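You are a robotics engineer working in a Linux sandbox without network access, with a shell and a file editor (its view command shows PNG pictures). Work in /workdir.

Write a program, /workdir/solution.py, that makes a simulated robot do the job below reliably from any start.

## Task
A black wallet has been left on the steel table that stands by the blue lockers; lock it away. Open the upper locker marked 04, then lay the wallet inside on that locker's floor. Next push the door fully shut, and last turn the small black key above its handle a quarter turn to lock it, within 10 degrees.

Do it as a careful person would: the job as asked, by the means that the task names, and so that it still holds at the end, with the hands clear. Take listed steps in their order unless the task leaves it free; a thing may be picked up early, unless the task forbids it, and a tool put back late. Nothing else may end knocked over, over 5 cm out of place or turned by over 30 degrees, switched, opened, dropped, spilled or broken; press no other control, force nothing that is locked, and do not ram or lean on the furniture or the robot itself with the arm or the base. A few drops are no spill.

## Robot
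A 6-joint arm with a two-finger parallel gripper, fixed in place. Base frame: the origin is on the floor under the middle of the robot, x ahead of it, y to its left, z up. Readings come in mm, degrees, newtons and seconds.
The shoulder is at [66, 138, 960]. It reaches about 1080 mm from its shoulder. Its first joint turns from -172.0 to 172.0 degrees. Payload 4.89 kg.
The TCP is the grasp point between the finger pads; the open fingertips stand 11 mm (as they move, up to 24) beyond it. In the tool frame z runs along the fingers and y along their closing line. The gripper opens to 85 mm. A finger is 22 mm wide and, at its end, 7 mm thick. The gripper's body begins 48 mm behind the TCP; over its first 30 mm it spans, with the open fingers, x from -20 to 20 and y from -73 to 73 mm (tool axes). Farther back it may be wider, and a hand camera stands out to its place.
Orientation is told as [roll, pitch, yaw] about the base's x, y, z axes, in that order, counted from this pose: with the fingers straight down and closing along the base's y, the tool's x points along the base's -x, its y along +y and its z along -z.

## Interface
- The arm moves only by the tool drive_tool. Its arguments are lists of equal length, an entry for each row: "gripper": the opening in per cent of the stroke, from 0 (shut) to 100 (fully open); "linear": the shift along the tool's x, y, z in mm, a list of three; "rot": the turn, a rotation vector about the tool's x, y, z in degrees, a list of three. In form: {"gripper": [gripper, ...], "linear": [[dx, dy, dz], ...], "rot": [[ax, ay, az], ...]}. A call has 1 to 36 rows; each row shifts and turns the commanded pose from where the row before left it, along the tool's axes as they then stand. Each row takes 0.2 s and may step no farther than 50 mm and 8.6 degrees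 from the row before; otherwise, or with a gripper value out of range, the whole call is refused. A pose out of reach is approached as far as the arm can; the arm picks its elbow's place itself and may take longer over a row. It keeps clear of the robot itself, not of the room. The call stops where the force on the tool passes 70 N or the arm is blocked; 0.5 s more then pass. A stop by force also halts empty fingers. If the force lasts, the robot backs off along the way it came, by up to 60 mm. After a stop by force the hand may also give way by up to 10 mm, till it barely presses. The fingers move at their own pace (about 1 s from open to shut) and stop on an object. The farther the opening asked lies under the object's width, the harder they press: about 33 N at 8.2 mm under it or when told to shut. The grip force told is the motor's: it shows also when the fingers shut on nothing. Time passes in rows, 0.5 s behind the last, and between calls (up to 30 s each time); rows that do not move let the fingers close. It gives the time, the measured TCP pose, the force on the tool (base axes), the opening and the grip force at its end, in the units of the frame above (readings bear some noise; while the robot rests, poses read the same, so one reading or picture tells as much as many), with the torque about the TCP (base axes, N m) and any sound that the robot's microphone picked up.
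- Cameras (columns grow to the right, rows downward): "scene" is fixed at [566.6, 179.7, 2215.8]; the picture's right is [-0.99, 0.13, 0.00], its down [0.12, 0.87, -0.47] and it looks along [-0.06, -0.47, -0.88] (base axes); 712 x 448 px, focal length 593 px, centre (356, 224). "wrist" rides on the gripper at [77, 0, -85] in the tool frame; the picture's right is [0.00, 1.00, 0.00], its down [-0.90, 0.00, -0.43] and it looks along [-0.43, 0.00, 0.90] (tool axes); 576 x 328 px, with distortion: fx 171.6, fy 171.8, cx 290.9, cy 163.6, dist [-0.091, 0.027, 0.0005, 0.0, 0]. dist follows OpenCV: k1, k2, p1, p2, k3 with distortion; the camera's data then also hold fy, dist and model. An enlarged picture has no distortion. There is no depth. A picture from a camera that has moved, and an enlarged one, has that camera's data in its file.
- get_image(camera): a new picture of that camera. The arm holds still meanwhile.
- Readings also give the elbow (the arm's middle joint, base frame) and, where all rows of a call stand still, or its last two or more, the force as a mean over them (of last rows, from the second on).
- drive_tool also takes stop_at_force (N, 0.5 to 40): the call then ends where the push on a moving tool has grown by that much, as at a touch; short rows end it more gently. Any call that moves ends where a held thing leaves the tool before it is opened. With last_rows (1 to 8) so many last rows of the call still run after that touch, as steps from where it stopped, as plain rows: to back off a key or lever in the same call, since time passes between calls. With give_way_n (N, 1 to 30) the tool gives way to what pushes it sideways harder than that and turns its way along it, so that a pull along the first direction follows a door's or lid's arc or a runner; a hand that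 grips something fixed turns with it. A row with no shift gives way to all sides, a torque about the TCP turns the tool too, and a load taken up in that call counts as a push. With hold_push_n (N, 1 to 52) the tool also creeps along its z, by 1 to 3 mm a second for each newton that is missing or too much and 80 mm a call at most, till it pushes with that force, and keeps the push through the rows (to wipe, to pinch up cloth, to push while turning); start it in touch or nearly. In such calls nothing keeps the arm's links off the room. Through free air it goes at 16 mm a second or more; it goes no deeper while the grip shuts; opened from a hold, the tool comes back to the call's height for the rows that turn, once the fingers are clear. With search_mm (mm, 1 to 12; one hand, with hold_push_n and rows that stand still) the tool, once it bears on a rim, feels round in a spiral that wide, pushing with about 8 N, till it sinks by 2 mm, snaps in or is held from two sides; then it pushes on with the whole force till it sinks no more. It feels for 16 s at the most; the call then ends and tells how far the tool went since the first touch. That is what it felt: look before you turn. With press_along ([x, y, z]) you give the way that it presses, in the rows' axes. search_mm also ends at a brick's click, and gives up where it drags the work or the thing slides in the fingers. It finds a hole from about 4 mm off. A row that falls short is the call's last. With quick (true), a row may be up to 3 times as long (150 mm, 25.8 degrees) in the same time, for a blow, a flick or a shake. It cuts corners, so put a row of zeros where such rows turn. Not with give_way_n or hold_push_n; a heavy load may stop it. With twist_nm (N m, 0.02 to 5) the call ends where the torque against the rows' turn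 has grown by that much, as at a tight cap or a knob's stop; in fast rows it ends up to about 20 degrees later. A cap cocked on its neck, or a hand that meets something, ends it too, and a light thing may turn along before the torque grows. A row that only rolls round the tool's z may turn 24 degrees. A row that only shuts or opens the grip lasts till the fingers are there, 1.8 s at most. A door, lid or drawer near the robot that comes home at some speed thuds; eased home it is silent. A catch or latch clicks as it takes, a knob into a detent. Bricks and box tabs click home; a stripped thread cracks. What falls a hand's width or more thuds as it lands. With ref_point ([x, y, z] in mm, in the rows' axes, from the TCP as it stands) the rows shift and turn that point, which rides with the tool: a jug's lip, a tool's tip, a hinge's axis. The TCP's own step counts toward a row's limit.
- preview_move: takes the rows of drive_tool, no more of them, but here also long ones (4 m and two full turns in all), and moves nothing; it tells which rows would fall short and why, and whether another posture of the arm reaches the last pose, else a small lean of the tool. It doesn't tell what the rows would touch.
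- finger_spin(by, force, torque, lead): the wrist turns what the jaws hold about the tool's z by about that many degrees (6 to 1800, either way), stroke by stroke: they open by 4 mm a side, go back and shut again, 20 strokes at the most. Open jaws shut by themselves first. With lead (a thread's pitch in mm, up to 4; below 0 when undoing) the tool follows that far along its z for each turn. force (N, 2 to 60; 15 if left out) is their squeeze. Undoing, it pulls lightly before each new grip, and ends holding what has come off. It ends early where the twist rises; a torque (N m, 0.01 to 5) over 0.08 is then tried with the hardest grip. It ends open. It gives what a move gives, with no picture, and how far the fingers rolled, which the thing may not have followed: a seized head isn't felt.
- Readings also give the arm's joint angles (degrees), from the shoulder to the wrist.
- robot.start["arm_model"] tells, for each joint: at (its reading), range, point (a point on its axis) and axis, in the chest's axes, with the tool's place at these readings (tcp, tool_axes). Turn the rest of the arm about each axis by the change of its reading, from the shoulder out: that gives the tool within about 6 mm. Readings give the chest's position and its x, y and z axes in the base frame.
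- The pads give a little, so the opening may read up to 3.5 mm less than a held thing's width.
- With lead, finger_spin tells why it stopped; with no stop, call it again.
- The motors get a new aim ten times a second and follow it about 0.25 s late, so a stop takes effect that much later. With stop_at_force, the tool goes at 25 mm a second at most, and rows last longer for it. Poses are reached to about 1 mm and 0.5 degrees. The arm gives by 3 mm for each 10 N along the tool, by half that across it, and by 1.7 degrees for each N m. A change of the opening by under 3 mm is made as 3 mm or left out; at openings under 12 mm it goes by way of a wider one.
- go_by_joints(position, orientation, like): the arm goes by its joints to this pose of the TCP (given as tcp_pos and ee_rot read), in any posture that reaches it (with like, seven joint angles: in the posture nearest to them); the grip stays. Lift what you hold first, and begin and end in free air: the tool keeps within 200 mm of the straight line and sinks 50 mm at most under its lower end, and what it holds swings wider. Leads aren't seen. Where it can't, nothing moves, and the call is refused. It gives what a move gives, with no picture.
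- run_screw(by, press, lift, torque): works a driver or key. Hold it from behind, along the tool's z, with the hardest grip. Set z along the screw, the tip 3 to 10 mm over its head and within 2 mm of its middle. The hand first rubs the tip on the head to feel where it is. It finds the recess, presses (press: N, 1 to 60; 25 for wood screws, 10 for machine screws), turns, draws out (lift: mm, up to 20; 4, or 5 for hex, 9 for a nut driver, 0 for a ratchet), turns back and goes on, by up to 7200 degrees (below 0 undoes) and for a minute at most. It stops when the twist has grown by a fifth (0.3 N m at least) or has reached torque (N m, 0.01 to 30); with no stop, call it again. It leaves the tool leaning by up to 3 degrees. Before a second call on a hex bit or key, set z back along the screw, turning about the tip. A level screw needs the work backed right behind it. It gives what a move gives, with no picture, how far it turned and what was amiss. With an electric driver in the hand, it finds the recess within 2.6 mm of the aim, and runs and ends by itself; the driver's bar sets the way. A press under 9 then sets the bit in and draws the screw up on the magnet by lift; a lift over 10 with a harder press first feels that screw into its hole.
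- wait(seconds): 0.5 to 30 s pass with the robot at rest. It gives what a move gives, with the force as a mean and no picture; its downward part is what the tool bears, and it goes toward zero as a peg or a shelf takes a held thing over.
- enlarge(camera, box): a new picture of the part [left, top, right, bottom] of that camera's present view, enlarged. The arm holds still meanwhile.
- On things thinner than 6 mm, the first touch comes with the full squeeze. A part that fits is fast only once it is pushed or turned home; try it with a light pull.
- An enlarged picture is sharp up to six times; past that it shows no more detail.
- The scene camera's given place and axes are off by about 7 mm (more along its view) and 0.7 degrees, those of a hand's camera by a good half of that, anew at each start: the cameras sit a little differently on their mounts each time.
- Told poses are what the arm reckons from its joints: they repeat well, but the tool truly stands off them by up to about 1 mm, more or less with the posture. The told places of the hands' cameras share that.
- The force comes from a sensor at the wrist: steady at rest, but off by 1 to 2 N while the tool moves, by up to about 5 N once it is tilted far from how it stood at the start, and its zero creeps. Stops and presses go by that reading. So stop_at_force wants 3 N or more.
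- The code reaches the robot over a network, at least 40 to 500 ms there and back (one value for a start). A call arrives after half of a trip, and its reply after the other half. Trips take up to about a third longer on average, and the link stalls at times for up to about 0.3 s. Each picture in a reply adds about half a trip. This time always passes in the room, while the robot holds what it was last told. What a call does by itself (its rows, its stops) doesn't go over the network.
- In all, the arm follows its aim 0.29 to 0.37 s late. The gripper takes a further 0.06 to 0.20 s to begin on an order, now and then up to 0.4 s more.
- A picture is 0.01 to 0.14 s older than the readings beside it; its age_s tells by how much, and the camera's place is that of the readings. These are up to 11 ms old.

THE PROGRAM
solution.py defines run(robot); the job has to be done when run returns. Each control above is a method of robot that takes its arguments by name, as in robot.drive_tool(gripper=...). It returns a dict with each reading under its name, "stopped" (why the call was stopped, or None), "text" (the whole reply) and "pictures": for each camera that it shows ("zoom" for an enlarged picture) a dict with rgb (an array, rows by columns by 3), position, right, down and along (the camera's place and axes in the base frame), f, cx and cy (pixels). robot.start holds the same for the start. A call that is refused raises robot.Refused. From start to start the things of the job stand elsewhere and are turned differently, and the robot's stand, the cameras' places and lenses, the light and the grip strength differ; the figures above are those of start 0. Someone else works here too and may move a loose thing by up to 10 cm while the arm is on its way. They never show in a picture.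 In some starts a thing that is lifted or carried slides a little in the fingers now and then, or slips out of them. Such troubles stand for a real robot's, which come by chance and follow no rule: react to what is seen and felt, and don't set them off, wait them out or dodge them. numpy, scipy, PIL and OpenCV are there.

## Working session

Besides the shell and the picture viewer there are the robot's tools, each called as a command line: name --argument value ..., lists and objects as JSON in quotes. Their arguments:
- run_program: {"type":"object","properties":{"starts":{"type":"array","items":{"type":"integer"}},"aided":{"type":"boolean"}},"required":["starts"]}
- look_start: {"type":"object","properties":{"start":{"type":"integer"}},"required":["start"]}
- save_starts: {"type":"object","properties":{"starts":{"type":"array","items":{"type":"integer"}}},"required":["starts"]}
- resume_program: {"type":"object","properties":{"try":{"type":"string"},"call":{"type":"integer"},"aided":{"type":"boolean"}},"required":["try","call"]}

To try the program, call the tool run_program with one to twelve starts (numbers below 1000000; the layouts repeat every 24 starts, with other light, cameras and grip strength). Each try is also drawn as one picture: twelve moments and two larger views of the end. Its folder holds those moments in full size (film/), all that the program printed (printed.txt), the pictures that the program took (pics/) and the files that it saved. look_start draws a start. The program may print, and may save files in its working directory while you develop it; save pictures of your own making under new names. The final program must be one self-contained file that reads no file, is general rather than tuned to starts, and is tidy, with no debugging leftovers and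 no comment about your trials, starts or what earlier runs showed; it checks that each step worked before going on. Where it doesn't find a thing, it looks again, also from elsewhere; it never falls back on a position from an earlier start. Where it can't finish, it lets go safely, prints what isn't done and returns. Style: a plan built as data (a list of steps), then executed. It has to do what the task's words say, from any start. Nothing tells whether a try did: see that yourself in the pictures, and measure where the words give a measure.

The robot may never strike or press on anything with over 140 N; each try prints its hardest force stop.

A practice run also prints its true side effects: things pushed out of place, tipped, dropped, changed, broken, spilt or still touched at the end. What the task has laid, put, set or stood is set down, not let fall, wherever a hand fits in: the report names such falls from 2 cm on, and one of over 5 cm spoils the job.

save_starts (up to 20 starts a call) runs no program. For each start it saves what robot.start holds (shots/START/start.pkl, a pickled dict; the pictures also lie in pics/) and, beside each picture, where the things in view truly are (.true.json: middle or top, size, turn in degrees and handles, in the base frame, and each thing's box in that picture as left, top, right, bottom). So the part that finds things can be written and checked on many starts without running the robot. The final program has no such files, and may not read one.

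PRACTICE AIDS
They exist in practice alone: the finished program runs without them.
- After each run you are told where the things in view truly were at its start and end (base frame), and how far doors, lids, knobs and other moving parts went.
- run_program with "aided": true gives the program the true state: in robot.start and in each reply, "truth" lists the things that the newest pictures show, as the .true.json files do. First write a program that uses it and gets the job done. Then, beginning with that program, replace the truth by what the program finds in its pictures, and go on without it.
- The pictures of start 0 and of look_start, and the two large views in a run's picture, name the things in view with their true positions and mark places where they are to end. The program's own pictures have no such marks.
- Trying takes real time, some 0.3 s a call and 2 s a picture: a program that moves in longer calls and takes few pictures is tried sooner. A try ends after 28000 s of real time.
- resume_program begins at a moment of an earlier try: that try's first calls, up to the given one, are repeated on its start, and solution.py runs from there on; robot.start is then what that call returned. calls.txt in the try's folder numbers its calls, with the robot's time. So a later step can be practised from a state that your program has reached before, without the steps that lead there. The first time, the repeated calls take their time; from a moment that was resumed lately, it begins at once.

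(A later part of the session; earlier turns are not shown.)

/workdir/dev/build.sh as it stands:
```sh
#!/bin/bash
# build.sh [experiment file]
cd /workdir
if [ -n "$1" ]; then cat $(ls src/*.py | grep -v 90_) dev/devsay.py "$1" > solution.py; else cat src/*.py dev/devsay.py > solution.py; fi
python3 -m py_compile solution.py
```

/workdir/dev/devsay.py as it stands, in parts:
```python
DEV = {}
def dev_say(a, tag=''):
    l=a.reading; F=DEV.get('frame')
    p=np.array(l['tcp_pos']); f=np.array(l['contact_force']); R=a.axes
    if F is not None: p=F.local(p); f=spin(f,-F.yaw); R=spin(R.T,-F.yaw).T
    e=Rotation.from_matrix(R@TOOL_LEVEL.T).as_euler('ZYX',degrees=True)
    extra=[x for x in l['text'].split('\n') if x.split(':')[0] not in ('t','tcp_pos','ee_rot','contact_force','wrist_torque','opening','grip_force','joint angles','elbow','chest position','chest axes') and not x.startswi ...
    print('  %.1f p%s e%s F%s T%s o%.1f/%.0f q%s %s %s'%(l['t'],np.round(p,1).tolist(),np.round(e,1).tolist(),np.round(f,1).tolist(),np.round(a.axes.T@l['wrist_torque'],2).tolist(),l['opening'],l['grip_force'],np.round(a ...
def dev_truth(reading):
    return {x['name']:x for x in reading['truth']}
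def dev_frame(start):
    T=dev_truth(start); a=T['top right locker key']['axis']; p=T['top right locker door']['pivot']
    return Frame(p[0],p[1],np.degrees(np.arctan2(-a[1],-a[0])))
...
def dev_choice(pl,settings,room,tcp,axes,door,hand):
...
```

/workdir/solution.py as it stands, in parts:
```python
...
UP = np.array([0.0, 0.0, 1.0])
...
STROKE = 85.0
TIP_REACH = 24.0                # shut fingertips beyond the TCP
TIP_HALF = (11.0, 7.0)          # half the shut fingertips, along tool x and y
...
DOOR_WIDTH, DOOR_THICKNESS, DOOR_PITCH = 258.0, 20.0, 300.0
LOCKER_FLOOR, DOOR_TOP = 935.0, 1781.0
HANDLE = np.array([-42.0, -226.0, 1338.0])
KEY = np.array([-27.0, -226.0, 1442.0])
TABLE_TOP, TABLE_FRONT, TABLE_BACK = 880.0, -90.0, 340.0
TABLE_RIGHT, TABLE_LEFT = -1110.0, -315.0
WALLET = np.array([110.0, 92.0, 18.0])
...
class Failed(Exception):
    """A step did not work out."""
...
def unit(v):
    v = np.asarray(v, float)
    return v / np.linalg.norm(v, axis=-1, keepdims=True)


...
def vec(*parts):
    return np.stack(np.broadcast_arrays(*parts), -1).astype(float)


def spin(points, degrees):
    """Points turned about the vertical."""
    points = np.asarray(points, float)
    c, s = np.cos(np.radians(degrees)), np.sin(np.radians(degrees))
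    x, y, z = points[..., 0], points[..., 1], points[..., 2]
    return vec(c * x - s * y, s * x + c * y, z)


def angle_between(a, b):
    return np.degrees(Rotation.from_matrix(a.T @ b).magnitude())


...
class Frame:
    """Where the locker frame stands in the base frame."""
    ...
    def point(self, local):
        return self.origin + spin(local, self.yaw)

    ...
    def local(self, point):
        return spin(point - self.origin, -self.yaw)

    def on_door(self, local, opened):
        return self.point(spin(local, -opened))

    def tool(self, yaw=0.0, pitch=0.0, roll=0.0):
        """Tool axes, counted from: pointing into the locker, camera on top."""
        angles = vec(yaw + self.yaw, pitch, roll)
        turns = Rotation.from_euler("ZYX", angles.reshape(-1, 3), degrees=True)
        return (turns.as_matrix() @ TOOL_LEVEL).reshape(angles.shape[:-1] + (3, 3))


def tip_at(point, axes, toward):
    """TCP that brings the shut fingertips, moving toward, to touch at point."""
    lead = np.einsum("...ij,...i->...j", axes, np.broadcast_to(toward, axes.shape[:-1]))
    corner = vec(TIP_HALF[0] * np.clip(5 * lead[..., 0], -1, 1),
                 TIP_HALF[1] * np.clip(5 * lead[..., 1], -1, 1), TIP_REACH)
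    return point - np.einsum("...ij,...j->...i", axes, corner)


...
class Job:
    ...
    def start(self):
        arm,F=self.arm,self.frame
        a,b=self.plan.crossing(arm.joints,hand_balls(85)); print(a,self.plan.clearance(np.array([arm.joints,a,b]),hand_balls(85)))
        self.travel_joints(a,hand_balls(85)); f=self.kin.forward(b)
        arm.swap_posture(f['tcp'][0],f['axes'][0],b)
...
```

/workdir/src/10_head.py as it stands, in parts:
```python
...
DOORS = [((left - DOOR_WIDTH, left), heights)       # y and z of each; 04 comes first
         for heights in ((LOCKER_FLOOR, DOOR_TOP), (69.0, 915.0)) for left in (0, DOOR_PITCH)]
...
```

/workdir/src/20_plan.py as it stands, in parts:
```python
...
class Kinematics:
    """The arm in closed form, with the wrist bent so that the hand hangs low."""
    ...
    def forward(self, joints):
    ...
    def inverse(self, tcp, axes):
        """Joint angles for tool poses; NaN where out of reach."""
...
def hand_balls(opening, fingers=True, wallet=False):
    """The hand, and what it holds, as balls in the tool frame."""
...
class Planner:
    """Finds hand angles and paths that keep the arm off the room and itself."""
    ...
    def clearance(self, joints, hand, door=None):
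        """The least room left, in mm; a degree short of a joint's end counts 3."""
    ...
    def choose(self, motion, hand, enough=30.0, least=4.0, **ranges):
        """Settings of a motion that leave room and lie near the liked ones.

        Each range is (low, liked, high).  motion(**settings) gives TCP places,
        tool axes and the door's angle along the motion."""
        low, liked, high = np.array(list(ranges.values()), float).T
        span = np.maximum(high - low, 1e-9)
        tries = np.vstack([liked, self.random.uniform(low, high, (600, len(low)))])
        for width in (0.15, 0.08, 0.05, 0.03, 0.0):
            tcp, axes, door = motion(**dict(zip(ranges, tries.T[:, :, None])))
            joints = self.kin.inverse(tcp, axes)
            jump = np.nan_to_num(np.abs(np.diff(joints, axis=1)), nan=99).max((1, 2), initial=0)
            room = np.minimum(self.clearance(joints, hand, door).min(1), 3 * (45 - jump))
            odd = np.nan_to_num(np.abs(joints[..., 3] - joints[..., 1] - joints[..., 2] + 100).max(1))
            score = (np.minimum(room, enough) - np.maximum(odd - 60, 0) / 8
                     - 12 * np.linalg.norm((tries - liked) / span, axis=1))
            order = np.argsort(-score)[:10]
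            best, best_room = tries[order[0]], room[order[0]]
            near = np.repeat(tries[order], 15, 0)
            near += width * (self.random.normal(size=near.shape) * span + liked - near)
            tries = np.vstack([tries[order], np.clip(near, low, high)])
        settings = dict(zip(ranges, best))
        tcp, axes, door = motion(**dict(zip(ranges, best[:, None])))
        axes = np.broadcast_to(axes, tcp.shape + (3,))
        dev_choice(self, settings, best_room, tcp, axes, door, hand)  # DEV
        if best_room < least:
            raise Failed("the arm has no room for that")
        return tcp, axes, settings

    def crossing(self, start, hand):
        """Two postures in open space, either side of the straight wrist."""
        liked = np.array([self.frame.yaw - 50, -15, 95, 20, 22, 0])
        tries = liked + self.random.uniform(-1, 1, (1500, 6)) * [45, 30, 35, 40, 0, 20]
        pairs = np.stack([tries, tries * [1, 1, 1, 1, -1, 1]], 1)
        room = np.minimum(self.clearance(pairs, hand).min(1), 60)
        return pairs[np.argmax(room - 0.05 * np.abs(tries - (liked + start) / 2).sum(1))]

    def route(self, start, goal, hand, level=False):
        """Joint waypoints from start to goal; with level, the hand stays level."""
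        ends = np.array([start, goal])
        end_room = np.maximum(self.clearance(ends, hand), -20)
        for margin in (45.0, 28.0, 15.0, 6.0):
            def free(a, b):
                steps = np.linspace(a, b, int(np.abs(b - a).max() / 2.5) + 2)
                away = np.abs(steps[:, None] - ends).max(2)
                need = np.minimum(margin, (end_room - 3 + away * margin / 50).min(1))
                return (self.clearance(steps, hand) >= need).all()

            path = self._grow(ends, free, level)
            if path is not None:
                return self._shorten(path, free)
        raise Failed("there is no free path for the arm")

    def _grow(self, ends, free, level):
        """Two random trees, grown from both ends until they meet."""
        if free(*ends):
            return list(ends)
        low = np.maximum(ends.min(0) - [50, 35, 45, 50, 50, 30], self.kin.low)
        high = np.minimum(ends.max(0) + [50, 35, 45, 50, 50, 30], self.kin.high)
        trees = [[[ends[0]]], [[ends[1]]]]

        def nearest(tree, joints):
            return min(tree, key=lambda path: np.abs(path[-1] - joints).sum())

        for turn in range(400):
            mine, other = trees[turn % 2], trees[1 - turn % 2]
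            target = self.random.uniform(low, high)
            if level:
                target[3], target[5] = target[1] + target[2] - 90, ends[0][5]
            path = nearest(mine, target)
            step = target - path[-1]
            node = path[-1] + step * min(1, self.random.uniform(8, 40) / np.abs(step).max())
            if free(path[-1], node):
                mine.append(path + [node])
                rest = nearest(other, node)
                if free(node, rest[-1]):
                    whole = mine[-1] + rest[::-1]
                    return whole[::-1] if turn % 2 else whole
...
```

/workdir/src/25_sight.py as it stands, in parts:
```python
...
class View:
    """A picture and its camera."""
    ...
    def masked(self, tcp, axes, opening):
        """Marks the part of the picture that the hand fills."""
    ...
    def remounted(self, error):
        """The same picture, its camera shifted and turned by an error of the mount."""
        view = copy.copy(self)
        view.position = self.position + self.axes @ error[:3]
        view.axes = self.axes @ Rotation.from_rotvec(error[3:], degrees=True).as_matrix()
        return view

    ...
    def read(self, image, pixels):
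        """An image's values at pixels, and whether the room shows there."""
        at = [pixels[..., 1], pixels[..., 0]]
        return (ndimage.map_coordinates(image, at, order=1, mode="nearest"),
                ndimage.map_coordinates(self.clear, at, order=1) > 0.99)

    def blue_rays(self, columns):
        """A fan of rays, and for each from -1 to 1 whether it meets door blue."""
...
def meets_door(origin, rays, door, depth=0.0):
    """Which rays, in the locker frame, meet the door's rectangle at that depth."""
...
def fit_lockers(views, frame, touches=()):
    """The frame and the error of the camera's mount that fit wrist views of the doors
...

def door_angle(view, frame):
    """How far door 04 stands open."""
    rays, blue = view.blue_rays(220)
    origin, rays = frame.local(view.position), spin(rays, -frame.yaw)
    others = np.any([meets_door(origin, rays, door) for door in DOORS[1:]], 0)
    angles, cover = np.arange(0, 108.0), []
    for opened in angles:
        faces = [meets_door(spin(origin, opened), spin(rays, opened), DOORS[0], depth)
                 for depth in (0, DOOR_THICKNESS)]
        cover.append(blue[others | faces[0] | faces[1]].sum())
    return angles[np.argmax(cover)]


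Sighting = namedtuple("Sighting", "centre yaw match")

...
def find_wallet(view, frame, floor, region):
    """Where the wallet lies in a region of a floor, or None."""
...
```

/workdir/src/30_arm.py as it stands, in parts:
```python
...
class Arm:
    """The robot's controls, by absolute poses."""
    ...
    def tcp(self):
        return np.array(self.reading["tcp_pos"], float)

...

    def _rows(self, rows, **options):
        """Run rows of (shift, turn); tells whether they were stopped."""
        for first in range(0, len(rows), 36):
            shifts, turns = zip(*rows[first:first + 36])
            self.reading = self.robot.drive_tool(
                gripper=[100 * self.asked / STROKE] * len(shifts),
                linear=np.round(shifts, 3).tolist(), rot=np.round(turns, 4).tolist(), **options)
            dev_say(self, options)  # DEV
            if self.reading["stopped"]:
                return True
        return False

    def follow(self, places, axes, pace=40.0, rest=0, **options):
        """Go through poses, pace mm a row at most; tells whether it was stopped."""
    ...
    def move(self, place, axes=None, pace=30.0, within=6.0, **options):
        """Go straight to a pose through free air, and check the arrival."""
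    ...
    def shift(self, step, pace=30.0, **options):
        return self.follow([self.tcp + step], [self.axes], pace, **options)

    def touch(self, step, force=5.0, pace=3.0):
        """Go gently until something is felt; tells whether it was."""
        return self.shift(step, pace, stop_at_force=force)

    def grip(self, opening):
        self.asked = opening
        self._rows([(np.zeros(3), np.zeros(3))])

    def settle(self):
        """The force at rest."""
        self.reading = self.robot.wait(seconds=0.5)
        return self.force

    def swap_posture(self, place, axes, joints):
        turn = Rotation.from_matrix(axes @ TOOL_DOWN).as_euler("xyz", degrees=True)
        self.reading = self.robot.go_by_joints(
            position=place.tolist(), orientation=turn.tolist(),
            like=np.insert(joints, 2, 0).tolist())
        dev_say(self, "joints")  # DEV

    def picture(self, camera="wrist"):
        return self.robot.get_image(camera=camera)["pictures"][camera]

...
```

```bash
cd /workdir && python3 - <<'E'
p='/workdir/src/20_plan.py'; s=open(p).read()
a=s.index('    def route(self')
s=s[:a]+'''    def route(self, start, goal, hand, level=False):
        """Joint waypoints from start to goal, or None; with level, the hand stays level."""
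        ends = np.array([start, goal])
        end_room = np.maximum(self.clearance(ends, hand), -20)
        for margin, turns in ((45.0, 120), (30.0, 250), (18.0, 500), (9.0, 900)):
            def free_part(a, b):
                steps = np.linspace(a, b, int(np.abs(b - a).max() / 2.5) + 2)
                away = np.abs(steps[:, None] - ends).max(2)
                need = np.minimum(margin, (end_room - 3 + away * margin / 50).min(1))
                blocked = self.clearance(steps, hand) < need
                return (blocked.argmax() - 1) / (len(steps) - 1) if blocked.any() else 1.0

            path = self._grow(ends, free_part, level, turns)
            if path is not None:
                return self._shorten(path, free_part)
        return None

    def _grow(self, ends, free_part, level, turns):
        """Two random trees, grown from both ends until they meet."""
        trees = [[[ends[0]]], [[ends[1]]]]

        def extend(tree, target):
            path = tree[np.abs(np.array([p[-1] for p in tree]) - target).sum(1).argmin()]
            part = free_part(path[-1], target)
            if part > 0.1:
                share = 1 if part == 1 else 0.7 * part
                tree.append(path + [path[-1] + share * (target - path[-1])])
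            return part

        if extend(trees[0], ends[1]) == 1:
            return trees[0][-1]
        for turn in range(turns):
            mine, other = trees[turn % 2], trees[1 - turn % 2]
            around = mine[self.random.integers(len(mine))][-1]
            target = around + self.random.normal(size=6) * self.random.uniform(6, 30)
            if level:
                target[3], target[5] = target[1] + target[2] - 90, ends[0][5]
            if extend(mine, target) > 0.1 and extend(other, mine[-1][-1]) == 1:
                return trees[0][-1] + trees[1][-1][-2::-1]
        return None

    def _shorten(self, path, free_part):
        for _ in range(90):
            if len(path) < 3:
                break
            i, k = sorted(self.random.choice(len(path) - 1, 2, replace=False))
            a, b = (path[n] + (path[n + 1] - path[n]) * self.random.random() for n in (i, k))
            if free_part(path[i], path[k + 1]) == 1:
                path = path[:i + 1] + path[k + 1:]
            elif free_part(a, b) == 1:
                path = path[:i + 1] + [a, b] + path[k + 1:]
        return path

    def poses(self, path):
        """TCP places and tool axes in short steps along joint waypoints."""
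        joints = []
        for a, b in zip(path, path[1:]):
            trace = self.kin.forward(np.linspace(a, b, 9))["tcp"]
            length = np.linalg.norm(np.diff(trace, axis=0), axis=1).sum()
            joints += list(np.linspace(a, b, int(max(np.abs(b - a).max() / 5, length / 36)) + 2)[1:])
        poses = self.kin.forward(np.array(joints))
        return poses["tcp"], poses["axes"]


'''
s=s.replace('''        dev_choice(self, settings, best_room, tcp, axes, door, hand)  # DEV
''','''        dev_choice(self, settings, best_room, tcp, axes, door, hand)  # DEV
''')
open(p,'w').write(s)

p='/workdir/src/25_sight.py'; s=open(p).read()
a=s.index('def door_angle'); b=s.index('Sighting = ')
s=s[:a]+'''def door_angle(view, frame, expected):
    """How far door 04 stands open: of the angles that fit, the nearest to the expected."""
    rays, blue = view.blue_rays(220)
    origin, rays = frame.local(view.position), spin(rays, -frame.yaw)
    others = np.any([meets_door(origin, rays, door) for door in DOORS[1:]], 0)
    angles, cover = np.arange(0, 108.0), []
    for opened in angles:
        faces = [meets_door(spin(origin, opened), spin(rays, opened), DOORS[0], depth)
                 for depth in (0, DOOR_THICKNESS)]
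        cover.append(blue[others | faces[0] | faces[1]].sum())
    dev_door(angles, cover, expected, len(blue))  # DEV
    return angles[np.argmax(cover - 0.0015 * len(blue) * np.abs(angles - expected))]


'''+s[b:]
open(p,'w').write(s)

p='/workdir/src/30_arm.py'; s=open(p).read()
a=s.index('    def picture(')
s=s[:a]+'''    def view(self, mount):
        """A new picture of the wrist camera."""
        self.settle()
        picture = dev_picture(self, self.robot.get_image(camera="wrist"))  # DEV
        return View(picture).remounted(mount).masked(self.tcp, self.axes, self.opening)


'''
s=s.replace('''    def _rows(self''','''    def tip(self, toward):
        """The point with which the shut fingertips touch, moving toward."""
        return self.tcp - tip_at(np.zeros(3), self.axes, toward)

    def _rows(self''')
s=s.replace('''    def grip(self''','''    def press(self, way, force, step=(0.0, 0.0, 0.0), rest=0):
        """Keep pushing that way with a force, while the hand shifts by step."""
        self.shift(np.asarray(step), 10, rest=rest, hold_push_n=force,
                   press_along=(self.axes.T @ way).tolist())

    def grip(self''')
open(p,'w').write(s)
E
cat > src/90_job.py <<'E'
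# ---------------------------------------------------------------- the job

IN = np.array([1.0, 0.0, 0.0])
SHUT_HAND, OPEN_HAND = hand_balls(0), hand_balls(STROKE)
FINGERLESS = hand_balls(0, fingers=False)
LADEN_HAND = hand_balls(WALLET[2], fingers=False, wallet=True)
AJAR, WIDE_OPEN = 45.0, 88.0
OVER_EDGE = 16.0                # how far the wallet's middle stays on the table
TABLE_REGION = [(TABLE_FRONT - 10, TABLE_BACK - 40), (TABLE_RIGHT + 40, TABLE_LEFT - 20)]
LOCKER_REGION = [(0, 380), (-DOOR_WIDTH + 40, -40)]


def clear_of_handle(height):
    """A height on the door; those of the handle and key are skipped."""
    return height + 260 * (height > 1240)


class Job:
    """The steps of the job.  Each checks its result and raises Failed if it is amiss."""

    def __init__(self, robot):
        self.robot, self.arm = robot, Arm(robot)
        self.plan = Planner(Kinematics(robot.start))
        self.mount = np.zeros(6)
        self.wallet = None          # its middle as last seen, in the locker frame
        self.pinch_yaw = 0.0
        self.carrying = False

    @property
    def frame(self):
        return self.plan.frame

    # ------------------------------------------------------------ moving and looking

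    def travel(self, goal, hand, level=False):
        """Go to a posture by a free path; tells whether there was one."""
        path = self.plan.route(self.arm.joints, goal, hand, level)
        if path is None:
            return False
        dev_route(self, path, hand)  # DEV
        if self.arm.follow(*self.plan.poses(path), pace=48):
            raise Failed("the arm was stopped on its way: " + self.arm.reading["stopped"])
        if np.abs(self.arm.joints - goal).max() > 8:
            raise Failed("the arm did not reach its posture")
        return True

    def begin(self, motion, hand, on_the_way, level=False, **ranges):
        """Choose a motion's settings and bring the hand to its first pose."""
        for _ in range(5):
            places, axes, _ = self.plan.choose(motion, hand, **ranges)
            if self.travel(self.plan.kin.inverse(places[0], axes[0]), on_the_way, level):
                self.arm.move(places[0], axes[0])
                return places, axes
            ranges = {name: (low, self.plan.random.uniform(low, high), high)
                      for name, (low, _, high) in ranges.items()}
        raise Failed("there is no free path for the arm")

    def look_from(self, **ranges):
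        def motion(x, y, z, yaw, pitch):
            return self.frame.point(vec(x, y, z)), self.frame.tool(yaw, pitch), self.plan.door

        self.arm.asked = STROKE
        self.begin(motion, OPEN_HAND, OPEN_HAND, **ranges)
        return self.arm.view(self.mount)

    def wallet_near(self, place, reach):
        """Look for the wallet around a place, from where the hand is."""
        region = [(middle - reach, middle + reach) for middle in place[:2]]
        return find_wallet(self.arm.view(self.mount), self.frame, place[2] - WALLET[2] / 2, region)

    def wallet_on_table(self):
        for y, z in ((-560, 1060), (-750, 1100), (-450, 1120)):
            view = self.look_from(x=(-150, -80, -30), y=(y - 120, y, y + 100),
                                  z=(z - 40, z, z + 90), yaw=(-50, -10, 10), pitch=(30, 45, 55))
            seen = find_wallet(view, self.frame, TABLE_TOP, TABLE_REGION)
            if seen:
                return seen
        return None

    def wallet_in_locker(self):
        for x, z in ((-50, 1040), (0, 1060)):
            view = self.look_from(x=(x - 50, x, x + 40), y=(-170, -140, -110),
                                  z=(z - 30, z, z + 60), yaw=(-20, 0, 30), pitch=(15, 30, 45))
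            seen = find_wallet(view, self.frame, LOCKER_FLOOR, LOCKER_REGION)
            if seen:
                return seen
        return None

    def check_door(self, expected):
        self.plan.door = door_angle(self.arm.view(self.mount), self.frame, expected)
        if abs(self.plan.door - expected) > 8:
            raise Failed(f"the door stands at {self.plan.door:.0f} degrees")

    # ------------------------------------------------------------ finding the lockers

    def find_lockers(self):
        arm = self.arm
        views = [View(self.robot.start["pictures"]["wrist"]).masked(arm.tcp, arm.axes, arm.opening)]
        for turn in (60, -120, -60, None):
            frame, cover = find_lockers(views)
            dev_found(self, "rough", frame, cover)  # DEV
            if cover > 0.8:
                self.plan.frame = frame
                return
            if turn is not None:
                arm.touch(30 * unit((self.plan.kin.base - arm.tcp) * [1, 1, 0]), 10)
                arm.move(arm.tcp, spin(arm.axes.T, turn).T, stop_at_force=10)
                views.append(arm.view(self.mount))
        raise Failed("the blue doors are not in sight")

    def bend_wrist(self):
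        arm, plan = self.arm, self.plan
        if arm.joints[4] > 0:
            before, after = plan.crossing(arm.joints, OPEN_HAND)
            if not self.travel(before, OPEN_HAND):
                raise Failed("there is no free path for the arm")
            pose = plan.kin.forward(after)
            try:
                arm.swap_posture(pose["tcp"][0], pose["axes"][0], after)
            except self.robot.Refused:
                arm.follow(*plan.poses([before, after]))
        if arm.joints[4] > 0:
            raise Failed("the wrist did not bend over")

    def measure_doors(self):
        """Pictures at three rolls of the hand and a touch also show the camera's error."""
        arm, frame = self.arm, self.frame
        rolls, nearness = np.array([85, 45, 0, -45, -85, -40, 0, 0, 0]), np.r_[np.zeros(7), 0.6, 1]

        def motion(x, y, z, yaw, pitch):
            places = frame.point(vec(x + (-75 - x) * nearness, y, z))
            return places, frame.tool(yaw, pitch, rolls), 0

        arm.asked = 0
        places, axes = self.begin(motion, SHUT_HAND, OPEN_HAND, x=(-190, -150, -100),
                                  y=(-160, -110, -60), z=(1080, 1160, 1230),
                                  yaw=(-20, 0, 20), pitch=(-15, 0, 20))
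        views = []
        for index in (0, 2, 4):
            arm.move(places[index], axes[index])
            views.append(arm.view(np.zeros(6)))
        seen, _, agreeing = fit_lockers(views, frame)
        dev_found(self, "seen", seen, agreeing)  # DEV
        if agreeing < 100 or np.linalg.norm(seen.origin - frame.origin) > 50:
            raise Failed("the doors do not look as they should")
        arm.move(places[6], axes[6])
        arm.move(seen.point(frame.local(places[-1]) + 30 * IN), axes[-1])
        if not arm.touch(seen.way(35 * IN), 4, 2):
            raise Failed("the door is not felt")
        touched = arm.tip(seen.way(IN))
        arm.move(places[-2], axes[-2])
        if abs(seen.local(touched)[0]) > 9:
            raise Failed("the door is not felt where it was seen")
        self.plan.frame, self.mount, agreeing = fit_lockers(views, seen, [touched])
        dev_found(self, "felt", self.frame, (agreeing, self.mount.round(2).tolist(), touched.tolist()))  # DEV

    # ------------------------------------------------------------ opening

    def pull_door(self):
        arm, frame, ajar = self.arm, self.frame, self.plan.door
        if ajar > AJAR - 5:
            return
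        share = np.r_[0, np.linspace(0, 1, 16), 1]
        back = np.r_[65, np.zeros(16), 55][:, None]

        def motion(pitch, tilt, yaw, lag):
            opened = ajar + (AJAR - ajar) * share + 0 * pitch
            axes = frame.tool(yaw + lag * share - opened, pitch + tilt * share)
            return frame.on_door(HANDLE, opened) - back * axes[..., 2], axes, opened

        arm.asked = 45
        places, axes = self.begin(motion, hand_balls(25, fingers=False), hand_balls(45),
                                  pitch=(-15, 0, 15), tilt=(-15, 0, 15), yaw=(-15, 0, 15),
                                  lag=(0, 0, 45))
        arm.move(places[1], axes[1], 15)
        arm.grip(0)
        if not 7 < arm.opening < 16:
            raise Failed("the handle is not between the fingers")
        stopped = arm.follow(places[2:-1], axes[2:-1], 7, rest=1)
        pulled = not stopped and arm.opening > 7
        arm.grip(45)
        arm.shift(-55 * arm.axes[:, 2])
        self.check_door(AJAR if pulled else ajar)
        if not pulled:
            raise Failed("the door did not follow the hand")

    def swing_door(self):
        arm, frame, ajar = self.arm, self.frame, self.plan.door
        share = np.r_[0, np.linspace(0, 1, 10), 1]
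        back = np.r_[35, np.zeros(10), 30]

        def motion(height, pitch, tilt, first, last, roll):
            opened = ajar + (WIDE_OPEN - ajar) * share + 0 * pitch
            heading = first + (last - first) * share
            axes = frame.tool(heading - opened, pitch + tilt * share, roll)
            lean = np.radians(np.minimum(heading, 90))
            spot = vec(DOOR_THICKNESS + 30 * np.cos(lean) + back,
                       30 * np.sin(lean) - DOOR_WIDTH, clear_of_handle(height))
            push = frame.way(spin(-IN, -opened))
            return tip_at(frame.on_door(spot, opened), axes, push), axes, opened

        arm.asked = 0
        places, axes = self.begin(motion, FINGERLESS, SHUT_HAND, height=(1020, 1200, 1450),
                                  pitch=(-30, 0, 30), tilt=(-20, 0, 20), first=(50, 75, 170),
                                  last=(60, 100, 185), roll=(-150, 60, 150))
        self.check_door(ajar)
        if not arm.follow(places[1:-1], axes[1:-1], 9, rest=1):
            arm.move(places[-1], axes[-1])
        self.check_door(WIDE_OPEN)

    # ------------------------------------------------------------ the wallet

    def slide(self, goal, **ranges):
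        """Press the fingertips on the wallet and draw it until its middle is at goal."""
        arm, frame = self.arm, self.frame
        share = np.r_[0, np.linspace(0, 1, 6), 1][:, None]
        lift = np.r_[40, np.zeros(6), 35][:, None] * UP
        spot = vec(6, 0, WALLET[2] / 2)         # where it is pressed, from its middle

        def motion(yaw, pitch, roll):
            axes = frame.tool(yaw + 0 * share[:, 0], pitch, roll)
            way = frame.point(self.wallet + (goal - self.wallet) * share + spot + lift)
            return tip_at(way, axes, -UP), axes, self.plan.door

        arm.grip(0)
        for _ in range(4):
            self.begin(motion, FINGERLESS, SHUT_HAND, **ranges)
            seen = self.wallet_near(self.wallet, 120)
            if not seen:
                raise Failed("the wallet is no longer there")
            moved, self.wallet = np.linalg.norm(seen.centre - self.wallet), seen.centre
            if moved < 10:
                break
        else:
            raise Failed("the wallet does not stay in one place")
        arm.shift(-25 * UP)
        if not arm.touch(-24 * UP, 4, 2) or frame.local(arm.tip(-UP))[2] < self.wallet[2] + 4:
            arm.shift(50 * UP)
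            raise Failed("the fingertips missed the wallet")
        for _ in range(4):
            seen = self.wallet_near(self.wallet, 50)
            if not seen:
                break
            way = goal - seen.centre
            if np.linalg.norm(way) < 3:
                break
            way *= 1 - 20 * (np.linalg.norm(way) > 50) / np.linalg.norm(way)
            arm.press(-UP, 7, frame.way(way))
            self.wallet = seen.centre + way
        arm.shift(35 * UP)

    def pinch_poses(self, middle, yaw):
        """Poses from above and behind down to a pinch of the wallet's overhang."""
        slant = np.radians(yaw)
        short = (middle[..., 0] - TABLE_FRONT + 3 + TIP_HALF[0] * np.abs(np.sin(slant))) / np.cos(slant)
        back = (short + TIP_REACH + np.array([45, 70, 60, 30, 0]))[..., None]
        places = middle - back * spin(IN, yaw) + np.array([90, 40, 0, 0, 0])[:, None] * UP
        axes = self.frame.tool(yaw, np.array([20, 10, 0, 0, 0]), 90)
        return self.frame.point(places), axes, self.plan.door

    def slide_to_edge(self):
        def motion(y, yaw):
            return self.pinch_poses(vec(TABLE_FRONT + OVER_EDGE, y, TABLE_TOP + WALLET[2] / 2), yaw)

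        seen = self.wallet_on_table()
        if not seen:
            raise Failed("the wallet is not in sight on the table")
        self.wallet = seen.centre
        _, _, pinch = self.plan.choose(motion, hand_balls(50, fingers=False),
                                       y=(-750, -450, -420), yaw=(-30, 0, 0))
        self.pinch_yaw = pinch["yaw"]
        self.slide(vec(TABLE_FRONT + OVER_EDGE, pinch["y"], self.wallet[2]),
                   yaw=(-60, 0, 40), pitch=(22, 42, 55), roll=(-90, 0, 90))

    def pick_up(self):
        arm = self.arm
        liked = self.pinch_yaw
        arm.asked = 50
        self.begin(lambda yaw: self.pinch_poses(self.wallet, yaw), hand_balls(50, fingers=False),
                   hand_balls(50), yaw=(liked - 1, liked, liked + 1))
        seen = self.wallet_near(self.wallet, 120)
        if (not seen or abs(seen.centre[1] - self.wallet[1]) > 20
                or seen.centre[0] > TABLE_FRONT + OVER_EDGE + 9):
            raise Failed("the wallet does not lie over the edge")
        self.wallet[1] = seen.centre[1]
        places, axes, _ = self.pinch_poses(self.wallet, liked)
        arm.follow(places[1:-1], axes[1:-1], 20)
        arm.move(places[-2], axes[-2])
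        if arm.touch(places[-1] - arm.tcp, 6):
            arm.shift(-5 * arm.axes[:, 2])
        arm.grip(0)
        if abs(arm.opening - WALLET[2]) > 4.5:
            arm.grip(50)
            arm.move(places[2], axes[2])
            raise Failed("the wallet is not between the fingers")
        self.carrying = True
        arm.shift(75 * UP, 15)
        self.check_hold()

    def check_hold(self):
        self.arm.settle()
        dev_check(self)  # DEV
        if self.arm.opening < WALLET[2] - 6:
            self.carrying = False
            raise Failed("the wallet slipped out")

    def lower_and_let_go(self, floor):
        arm = self.arm
        if not arm.touch((floor + WALLET[2] / 2 - 6 - arm.tcp[2]) * UP, 3, 2):
            self.check_hold()
            raise Failed("nothing bears the wallet")
        if arm.tcp[2] > floor + WALLET[2] / 2 + 6:
            raise Failed("the wallet is caught above the floor")
        arm.grip(45)
        self.carrying = False
        arm.shift(-60 * arm.axes[:, 2], 15)

    def set_down(self):
        arm, frame = self.arm, self.frame
        left = np.linspace(1, 0, 6)

        def motion(y, yaw, side, high, swing):
            axes = frame.tool(yaw + swing * left, 0, 90)
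            tips = vec(-3 - 118 * left, y + side * left,
                       LOCKER_FLOOR + 30 + high * left * (2 - left))
            return tip_at(frame.point(tips), axes, frame.way(IN)), axes, self.plan.door

        places, axes = self.begin(motion, LADEN_HAND, LADEN_HAND, level=True, y=(-150, -135, -115),
                                  yaw=(-15, 0, 20), side=(-120, -10, 40), high=(0, 0, 350),
                                  swing=(-40, 0, 40))
        self.check_hold()
        if arm.follow(places[1:], axes[1:], 25):
            raise Failed("the hand was stopped on its way into the locker")
        arm.move(places[-1], axes[-1])
        self.check_hold()
        self.lower_and_let_go(LOCKER_FLOOR)

    def slide_in(self):
        for _ in range(3):
            seen = self.wallet_in_locker()
            if not seen:
                raise Failed("the wallet is not in sight in the locker")
            self.wallet = seen.centre
            depth = np.abs(spin(IN, -seen.yaw)) @ WALLET / 2
            if self.wallet[0] - depth > DOOR_THICKNESS + 12:
                return
            self.slide(vec(DOOR_THICKNESS + 22 + depth, -122, self.wallet[2]),
                       yaw=(-40, 0, 40), pitch=(20, 35, 55), roll=(-90, 0, 90))
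        raise Failed("the wallet is still in the door's way")

    # ------------------------------------------------------------ shutting and locking

    def shut_door(self):
        arm, frame, ajar = self.arm, self.frame, self.plan.door
        share = np.r_[0, np.linspace(0, 1, 14), 1]
        back = np.r_[35, np.zeros(14), 50]
        lean = ajar / WIDE_OPEN

        def motion(height, pitch, end_pitch, first, last, roll):
            opened = ajar * (1 - share) + 0 * pitch
            axes = frame.tool((first * lean - ajar) * (1 - share) + last * share,
                              pitch + (end_pitch - pitch) * share, roll)
            spot = frame.on_door(vec(-back, HANDLE[1], clear_of_handle(height)), opened)
            return tip_at(spot, axes, frame.way(spin(IN, -opened))), axes, opened

        arm.grip(0)
        places, axes = self.begin(motion, FINGERLESS, SHUT_HAND, height=(1000, 1180, 1450),
                                  pitch=(-35, 0, 35), end_pitch=(-25, 0, 25), first=(20, 65, 88),
                                  last=(-25, 0, 20), roll=(-150, 0, 150))
        if not arm.follow(places[1:-3], axes[1:-3], 9):
            arm.follow([places[-3], places[-2] + frame.way(6 * IN)], axes[-3:-1], 2, stop_at_force=12)
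        for force in (15, 30, 48):
            arm.press(frame.way(IN), force, rest=5)
            gap = -frame.local(arm.tip(frame.way(IN)))[0]
            dev_note("gap", gap)  # DEV
            if gap < 1.5 or gap > 30:
                break
        arm.shift(frame.way(-50 * IN))
        self.plan.door = max(0.0, float(np.degrees(gap / -HANDLE[1]))) if gap > 1.5 else 0.0
        if gap > 1.5:
            raise Failed(f"the door stays {gap:.0f} mm open")

    def turn_key(self):
        arm, frame = self.arm, self.frame
        rolls, back = np.array([0, 0, -45, -92, -92]), np.array([60, 9, 9, 9, 75])[:, None]

        def motion(yaw):
            return frame.point(KEY - back * IN + 0 * yaw[..., None]), frame.tool(yaw, 0, rolls), 0

        arm.asked = 35
        places, axes = self.begin(motion, hand_balls(35, fingers=False), hand_balls(35), yaw=(0, 0, 0))
        arm.move(places[1], axes[1], 10, within=1.5)
        arm.grip(0)
        if not 1.5 < arm.opening < 7:
            raise Failed("the key is not between the fingers")
        arm.follow([places[1]] * 23, frame.tool(0, 0, np.linspace(-4, -92, 23)), rest=1, twist_nm=1.5)
        held, short = 1.5 < arm.opening < 7, angle_between(arm.axes, frame.tool(0, 0, -90))
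        dev_check(self)  # DEV
        arm.grip(35)
        arm.shift(frame.way(-70 * IN))
        dev_check(self)  # DEV
        if not held or short > 6:
            raise Failed("the key did not make its quarter turn")

    # ------------------------------------------------------------ after a failure

    def get_clear(self):
        """Ease off whatever the hand bears on or holds, the wallet apart."""
        arm = self.arm
        if self.carrying:
            self.carrying = arm.opening > WALLET[2] - 6
        elif arm.reading["grip_force"] > 5 and arm.opening > 1.5:
            arm.grip(40)
            arm.shift(-55 * arm.axes[:, 2], 15)
        force = arm.settle()
        if np.linalg.norm(force) > 9:
            arm.shift(15 * unit(force), 5)


Step = namedtuple("Step", "name action tries", defaults=(2,))

PLAN = [
    Step("find the lockers", Job.find_lockers),
    Step("bend the wrist to face them", Job.bend_wrist),
    Step("measure the doors", Job.measure_doors),
    Step("pull door 04 ajar", Job.pull_door),
    Step("swing the door wide open", Job.swing_door),
    Step("slide the wallet over the table's edge", Job.slide_to_edge),
    Step("pick up the wallet", Job.pick_up),
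    Step("set the wallet on the locker's floor", Job.set_down),
    Step("slide the wallet in", Job.slide_in),
    Step("push the door shut", Job.shut_door),
    Step("turn the key", Job.turn_key),
]


def run(robot):
    job = Job(robot)
    dev_start(job)  # DEV
    for step in PLAN:
        print("##", step.name)
        try:
            step.action(job)
        except Failed as trouble:
            print("FAILED", trouble)
            return
E
cat >> dev/devsay.py <<'E'
import pickle,time
def dev_start(job):
    DEV.update(job=job,n=0,T=None,true=None)
    try: job.robot.start['truth']
    except KeyError: return
    DEV['T']=dev_truth(job.robot.start)
    if 'top right locker key' in DEV['T'] and 'top right locker door' in DEV['T']:
        F=dev_frame(job.robot.start); DEV['true']=DEV['frame']=Frame(F.origin[0],F.origin[1],45*round(F.yaw/45))
def dev_note(*a): print('   note',*a)
def dev_found(job,tag,F,extra):
    T=DEV.get('true'); at=np.array([0,-226.,0])
    if T is None: DEV['frame']=F
    print('   FRAME',tag,np.round(np.r_[F.origin[:2],F.yaw],2).tolist(),'err',None if T is None else np.round(np.r_[(T.local(F.point(at))-at)[:2],F.yaw-T.yaw],2).tolist(),extra)
def dev_picture(arm,r):
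    T=DEV['T']=dev_truth(r) if 'truth' in r else None
    DEV['n']=DEV.get('n',0)+1; job=DEV['job']; F=job.frame
    if not DEV.get('dry'):
        pickle.dump(dict(pic=r['pictures']['wrist'],tcp=arm.tcp,axes=arm.axes,opening=arm.opening,truth=T,mount=job.mount,door=job.plan.door,frame=None if F is None else (F.origin[0],F.origin[1],F.yaw)),open('view%02d.pkl'%DEV['n'],'wb'))
    return r['pictures']['wrist']
def dev_true(name):
    T=DEV.get('T') or {}
    if name not in T: return None
    v=T[name]; F=DEV['job'].frame
    return v['now'] if 'now' in v else (np.round(F.local(np.array(v['centre'],float)),1).tolist(),round((v['yaw']-F.yaw)%180),v['tilt'])
def dev_wallet(view,frame,rough,fine):
    print('   WALLET view%d'%DEV['n'],'%.2f'%rough.match,np.round(fine.centre,1).tolist(),fine.yaw,'%.2f'%fine.match,'true',dev_true('wallet'))
def dev_door(angles,cover,expected,n):
    print('   DOOR view%d'%DEV.get('n',0),'expected %.0f'%expected,'best',angles[np.argmax(cover)],'with prior',angles[np.argmax(cover-0.0015*n*np.abs(angles-expected))],'true',dev_true('top right locker door') if 'job' in DEV else '')
def dev_check(job):
    if DEV.get('dry'): return
    dev_picture(job.arm,job.robot.get_image(camera='wrist')); T=DEV['T'] or {}
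    w=T.get('wallet')
    print('   CHECK view%d'%DEV['n'],'o%.1f'%job.arm.opening,'held',w and np.round(job.arm.axes.T@(w['centre']-job.arm.tcp),1).tolist(),dev_true('wallet'),'key',dev_true('top right locker key'))
def dev_route(job,path,hand):
    P,R=job.plan.poses(path); q=np.vstack([np.linspace(a,b,12) for a,b in zip(path,path[1:])])
    print('   route',len(path),len(P),'room %.0f'%job.plan.clearance(q,hand).min())
E
cat > dev/dry.py <<'E'
# kinematic dry run of the job on saved starts, vision replaced by the fake's state
import sys,time,io,contextlib; sys.path.insert(0,'/workdir/dev')
import numpy as np,pickle,json
from scipy.spatial.transform import Rotation
from scipy.optimize import least_squares
G={}; exec(compile(open('/workdir/solution.py').read(),'solution.py','exec'),G)
class Fake:
    class Refused(Exception): pass
    def __init__(s,n,seed):
        s.start=pickle.load(open(f'/workdir/shots/{n}/start.pkl','rb')); s.things=json.load(open(f'/workdir/shots/{n}/pics/000_scene.true.json'))['things']
        s.start['truth']=s.things; s.r=dict(s.start); s.K=G['Kinematics'](s.start); s.q=np.array(s.start['joint angles'])[s.K.JOINTS]
        f=s.K.forward(s.q); s.p,s.R=f['tcp'][0],f['axes'][0]; s.rows=0; s.hold=None; s.o=85.
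        F=G['dev_frame'](s.start); rng=s.rng=np.random.default_rng(seed*100+n); s.F=G['Frame'](*(np.r_[F.origin[:2],F.yaw]+rng.normal(size=3)*[1,1,.2]))
        w=[t for t in s.things if t['name']=='wallet'][0]; s.w=s.F.local(np.array(w['centre'],float)); s.yaw=rng.uniform(0,180)
        if seed: s.w[:2]=np.clip(s.w[:2]+rng.uniform(-70,70,2),[-30,-900],[275,-390])
        G['find_lockers']=lambda v:(s.F,1); G['fit_lockers']=lambda *a:(s.F,np.zeros(6),500); G['door_angle']=lambda v,f,e:e
        G['find_wallet']=lambda v,f,fl,reg: G['Sighting'](s.w.copy(),s.yaw,1) if abs(s.w[2]-9-fl)<3 else None
        G['DEV']['dry']=1
    def out(s,stop=None):
        q=s.K.inverse(s.p,s.R)
        if s.q[4]>0:
            def e(x):
                f=s.K.forward(x); return np.r_[f['tcp'][0]-s.p,200*(f['axes'][0]-s.R).ravel()]
            q=least_squares(e,s.q).x
        s.q=q
        if s.hold is not None: s.w=s.F.local(s.p+s.R@s.hold)
        s.r.update(tcp_pos=s.p.copy(),ee_rot=Rotation.from_matrix(s.R@G['TOOL_DOWN']).as_euler('xyz',degrees=True),stopped=stop,text='',opening=s.o); s.r['joint angles']=np.insert(s.q,2,0)
        return dict(s.r)
    def tip(s,way): return s.F.local(s.p-G['tip_at'](np.zeros(3),s.R,way))
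    def drive_tool(s,gripper,linear,rot,**k):
        p0=s.p.copy(); stop=None; UP=G['UP']; IN=s.F.way(G['IN'])
        for l,r in zip(linear,rot):
            assert np.linalg.norm(l)<=50 and np.linalg.norm(r)<=8.6
            d=s.R@l; s.p=s.p+d; s.R=s.R@Rotation.from_rotvec(r,degrees=True).as_matrix(); s.rows+=1
            if s.q[4]>0: s.out()
            if 'stop_at_force' in k:
                if d[2]<-.9*np.linalg.norm(d):
                    gap=(s.p[2]-(944 if s.p[2]>925 else 889)) if s.hold is not None else s.tip(-UP)[2]-s.w[2]-9
                    if gap<0: s.p=s.p-gap*UP; stop='touch'; break
                elif s.p[2]>960 and s.tip(IN)[0]>0: s.p=s.p-s.tip(IN)[0]*IN; stop='touch'; break
        if 'hold_push_n' in k and k['hold_push_n']<10: s.w=s.w+s.F.local(s.p)-s.F.local(p0)
        g=gripper[-1]*.85; L=s.F.local(s.p)
        if g>0: s.o=g; s.hold=None
        elif s.o not in(11,4,17) and s.o>0:
            s.o=0
            if abs(s.R[2,1])>.99 and np.linalg.norm(L-s.w)<70 and abs(L[2]-889)<3: s.hold=s.R.T@(s.F.point(s.w)-s.p); s.o=17
            if np.linalg.norm(L-G['HANDLE'])<8: s.o=11
            if np.linalg.norm(L-G['KEY'])<14: s.o=4
        return s.out(stop)
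    def go_by_joints(s,position,orientation,like):
        s.q=np.array(like)[s.K.JOINTS]; f=s.K.forward(s.q); s.p,s.R=f['tcp'][0],f['axes'][0]; return s.out()
    def wait(s,**k): return s.out()
    get_image=enlarge=wait
if __name__=='__main__':
    verbose=sys.argv[1]=='v'; seed=int(sys.argv[2])
    for n in map(int,sys.argv[3:]):
        b=io.StringIO(); t=time.time(); f=Fake(n,seed); w0=f.w.round()
        with contextlib.redirect_stdout(b): G['run'](f)
        L=b.getvalue().split('\n'); open(f'/tmp/dry{n}.txt','w').write(b.getvalue())
        print('=====',n,'%.0fs'%(time.time()-t),f.rows,'rows',w0[:2],[l for l in L if 'FAILED' in l or 'Not done' in l or 'again' in l])
        cur=''
        for l in L:
            if l.startswith('##'): cur=l[3:25]
            if 'choose' in l and (verbose or float(l.split('room ')[1].split()[0])<17): print('  ',cur,l[9:].split(' q ')[0])
            if 'route' in l and (verbose or float(l.split('room ')[1])<12 or int(l.split()[2])>80): print('  ',cur,l.strip())
E
dev/build.sh && (python3 dev/dry.py q 0 0 1 2 3 4 5 6 > /tmp/d1.txt 2>&1 & python3 dev/dry.py q 0 7 9 12 16 17 20 21 > /tmp/d2.txt 2>&1; wait); cat /tmp/d1.txt /tmp/d2.txt | cut -c1-170
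```

```text
===== 0 1s 18 rows [  82. -746.] ['FAILED the arm has no room for that']
   measure the doors  x=-150 y=-110 z=1160 yaw=0 pitch=0 room -0 door ball7 at8
===== 1 1s 14 rows [ 170. -657.] ['FAILED the arm has no room for that']
   bend the wrist to face route 2 14 room 5
   measure the doors  x=-150 y=-110 z=1160 yaw=0 pitch=0 room -0 door ball7 at8
===== 2 1s 14 rows [ 221. -578.] ['FAILED the arm has no room for that']
   measure the doors  x=-150 y=-110 z=1160 yaw=0 pitch=0 room 0 door ball11 at8
===== 3 1s 14 rows [  46. -684.] ['FAILED the arm has no room for that']
   measure the doors  x=-150 y=-110 z=1160 yaw=0 pitch=0 room -0 pole ball-21 at5
===== 4 1s 14 rows [ 121. -574.] ['FAILED the arm has no room for that']
   measure the doors  x=-150 y=-110 z=1160 yaw=0 pitch=0 room -0 door ball7 at8
===== 5 1s 14 rows [   7. -602.] ['FAILED the arm has no room for that']
   measure the doors  x=-150 y=-110 z=1160 yaw=0 pitch=0 room -0 door ball7 at8
===== 6 1s 14 rows [ 179. -525.] ['FAILED the arm has no room for that']
   bend the wrist to face route 2 14 room 6
   measure the doors  x=-145 y=-107 z=1165 yaw=-2 pitch=-0 room -0 reach
===== 7 1s 14 rows [ 159. -594.] ['FAILED the arm has no room for that']
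   measure the doors  x=-150 y=-110 z=1160 yaw=0 pitch=0 room -0 door ball7 at8
===== 9 1s 14 rows [ 140. -640.] ['FAILED the arm has no room for that']
   measure the doors  x=-150 y=-110 z=1160 yaw=0 pitch=0 room 0 door ball7 at8
===== 12 1s 14 rows [  93. -627.] ['FAILED the arm has no room for that']
   measure the doors  x=-150 y=-110 z=1160 yaw=0 pitch=0 room 0 door ball7 at8
===== 16 1s 17 rows [   7. -562.] ['FAILED the arm has no room for that']
   measure the doors  x=-150 y=-110 z=1160 yaw=0 pitch=0 room -0 door ball7 at8
===== 17 1s 14 rows [ 148. -563.] ['FAILED the arm has no room for that']
   measure the doors  x=-150 y=-110 z=1160 yaw=0 pitch=0 room -0 door ball11 at8
===== 20 1s 14 rows [ 212. -597.] ['FAILED the arm has no room for that']
   measure the doors  x=-150 y=-110 z=1160 yaw=0 pitch=0 room 0 door ball11 at8
===== 21 1s 14 rows [ 130. -663.] ['FAILED the arm has no room for that']
   measure the doors  x=-150 y=-110 z=1160 yaw=0 pitch=0 room 0 door ball7 at8
```

```bash
cd /workdir && python3 - <<'E'
p='/workdir/src/90_job.py'; s=open(p).read()
s=s.replace('''        rolls, nearness = np.array([85, 45, 0, -45, -85, -40, 0, 0, 0]), np.r_[np.zeros(7), 0.6, 1]
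''','''        rolls = np.r_[np.linspace(84, -84, 7), -56, -28, 0, 0, 0]
        nearness = np.r_[np.zeros(10), 0.5, 1]
''').replace("for index in (0, 2, 4):","for index in (0, 3, 6):").replace("arm.move(places[6], axes[6])","arm.move(places[-3], axes[-3])")
s=s.replace('''        rolls, back = np.array([0, 0, -45, -92, -92]), np.array([60, 9, 9, 9, 75])[:, None]
''','''        rolls, back = np.array([0, 0, -31, -62, -92, -92]), np.array([60, 9, 9, 9, 9, 75])[:, None]
''')
open(p,'w').write(s)
E
dev/build.sh && (python3 dev/dry.py q 0 0 1 2 3 4 5 6 > /tmp/d1.txt 2>&1 & python3 dev/dry.py q 0 7 9 12 16 17 20 21 > /tmp/d2.txt 2>&1; wait); cat /tmp/d1.txt /tmp/d2.txt | cut -c1-170
```

```text
===== 0 12s 610 rows [  82. -746.] []
===== 1 19s 637 rows [ 170. -657.] []
   bend the wrist to face route 2 14 room 5
===== 2 12s 600 rows [ 221. -578.] []
===== 3 15s 599 rows [  46. -684.] []
===== 4 12s 595 rows [ 121. -574.] []
===== 5 12s 574 rows [   7. -602.] []
===== 6 21s 692 rows [ 179. -525.] []
   bend the wrist to face route 2 14 room 6
   swing the door wide op route 6 45 room 9
===== 7 12s 671 rows [ 159. -594.] []
===== 9 11s 589 rows [ 140. -640.] []
===== 12 11s 580 rows [  93. -627.] []
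===== 16 11s 578 rows [   7. -562.] []
===== 17 13s 617 rows [ 148. -563.] []
===== 20 12s 593 rows [ 212. -597.] []
   turn the key route 8 16 room 11
===== 21 12s 591 rows [ 130. -663.] []
```

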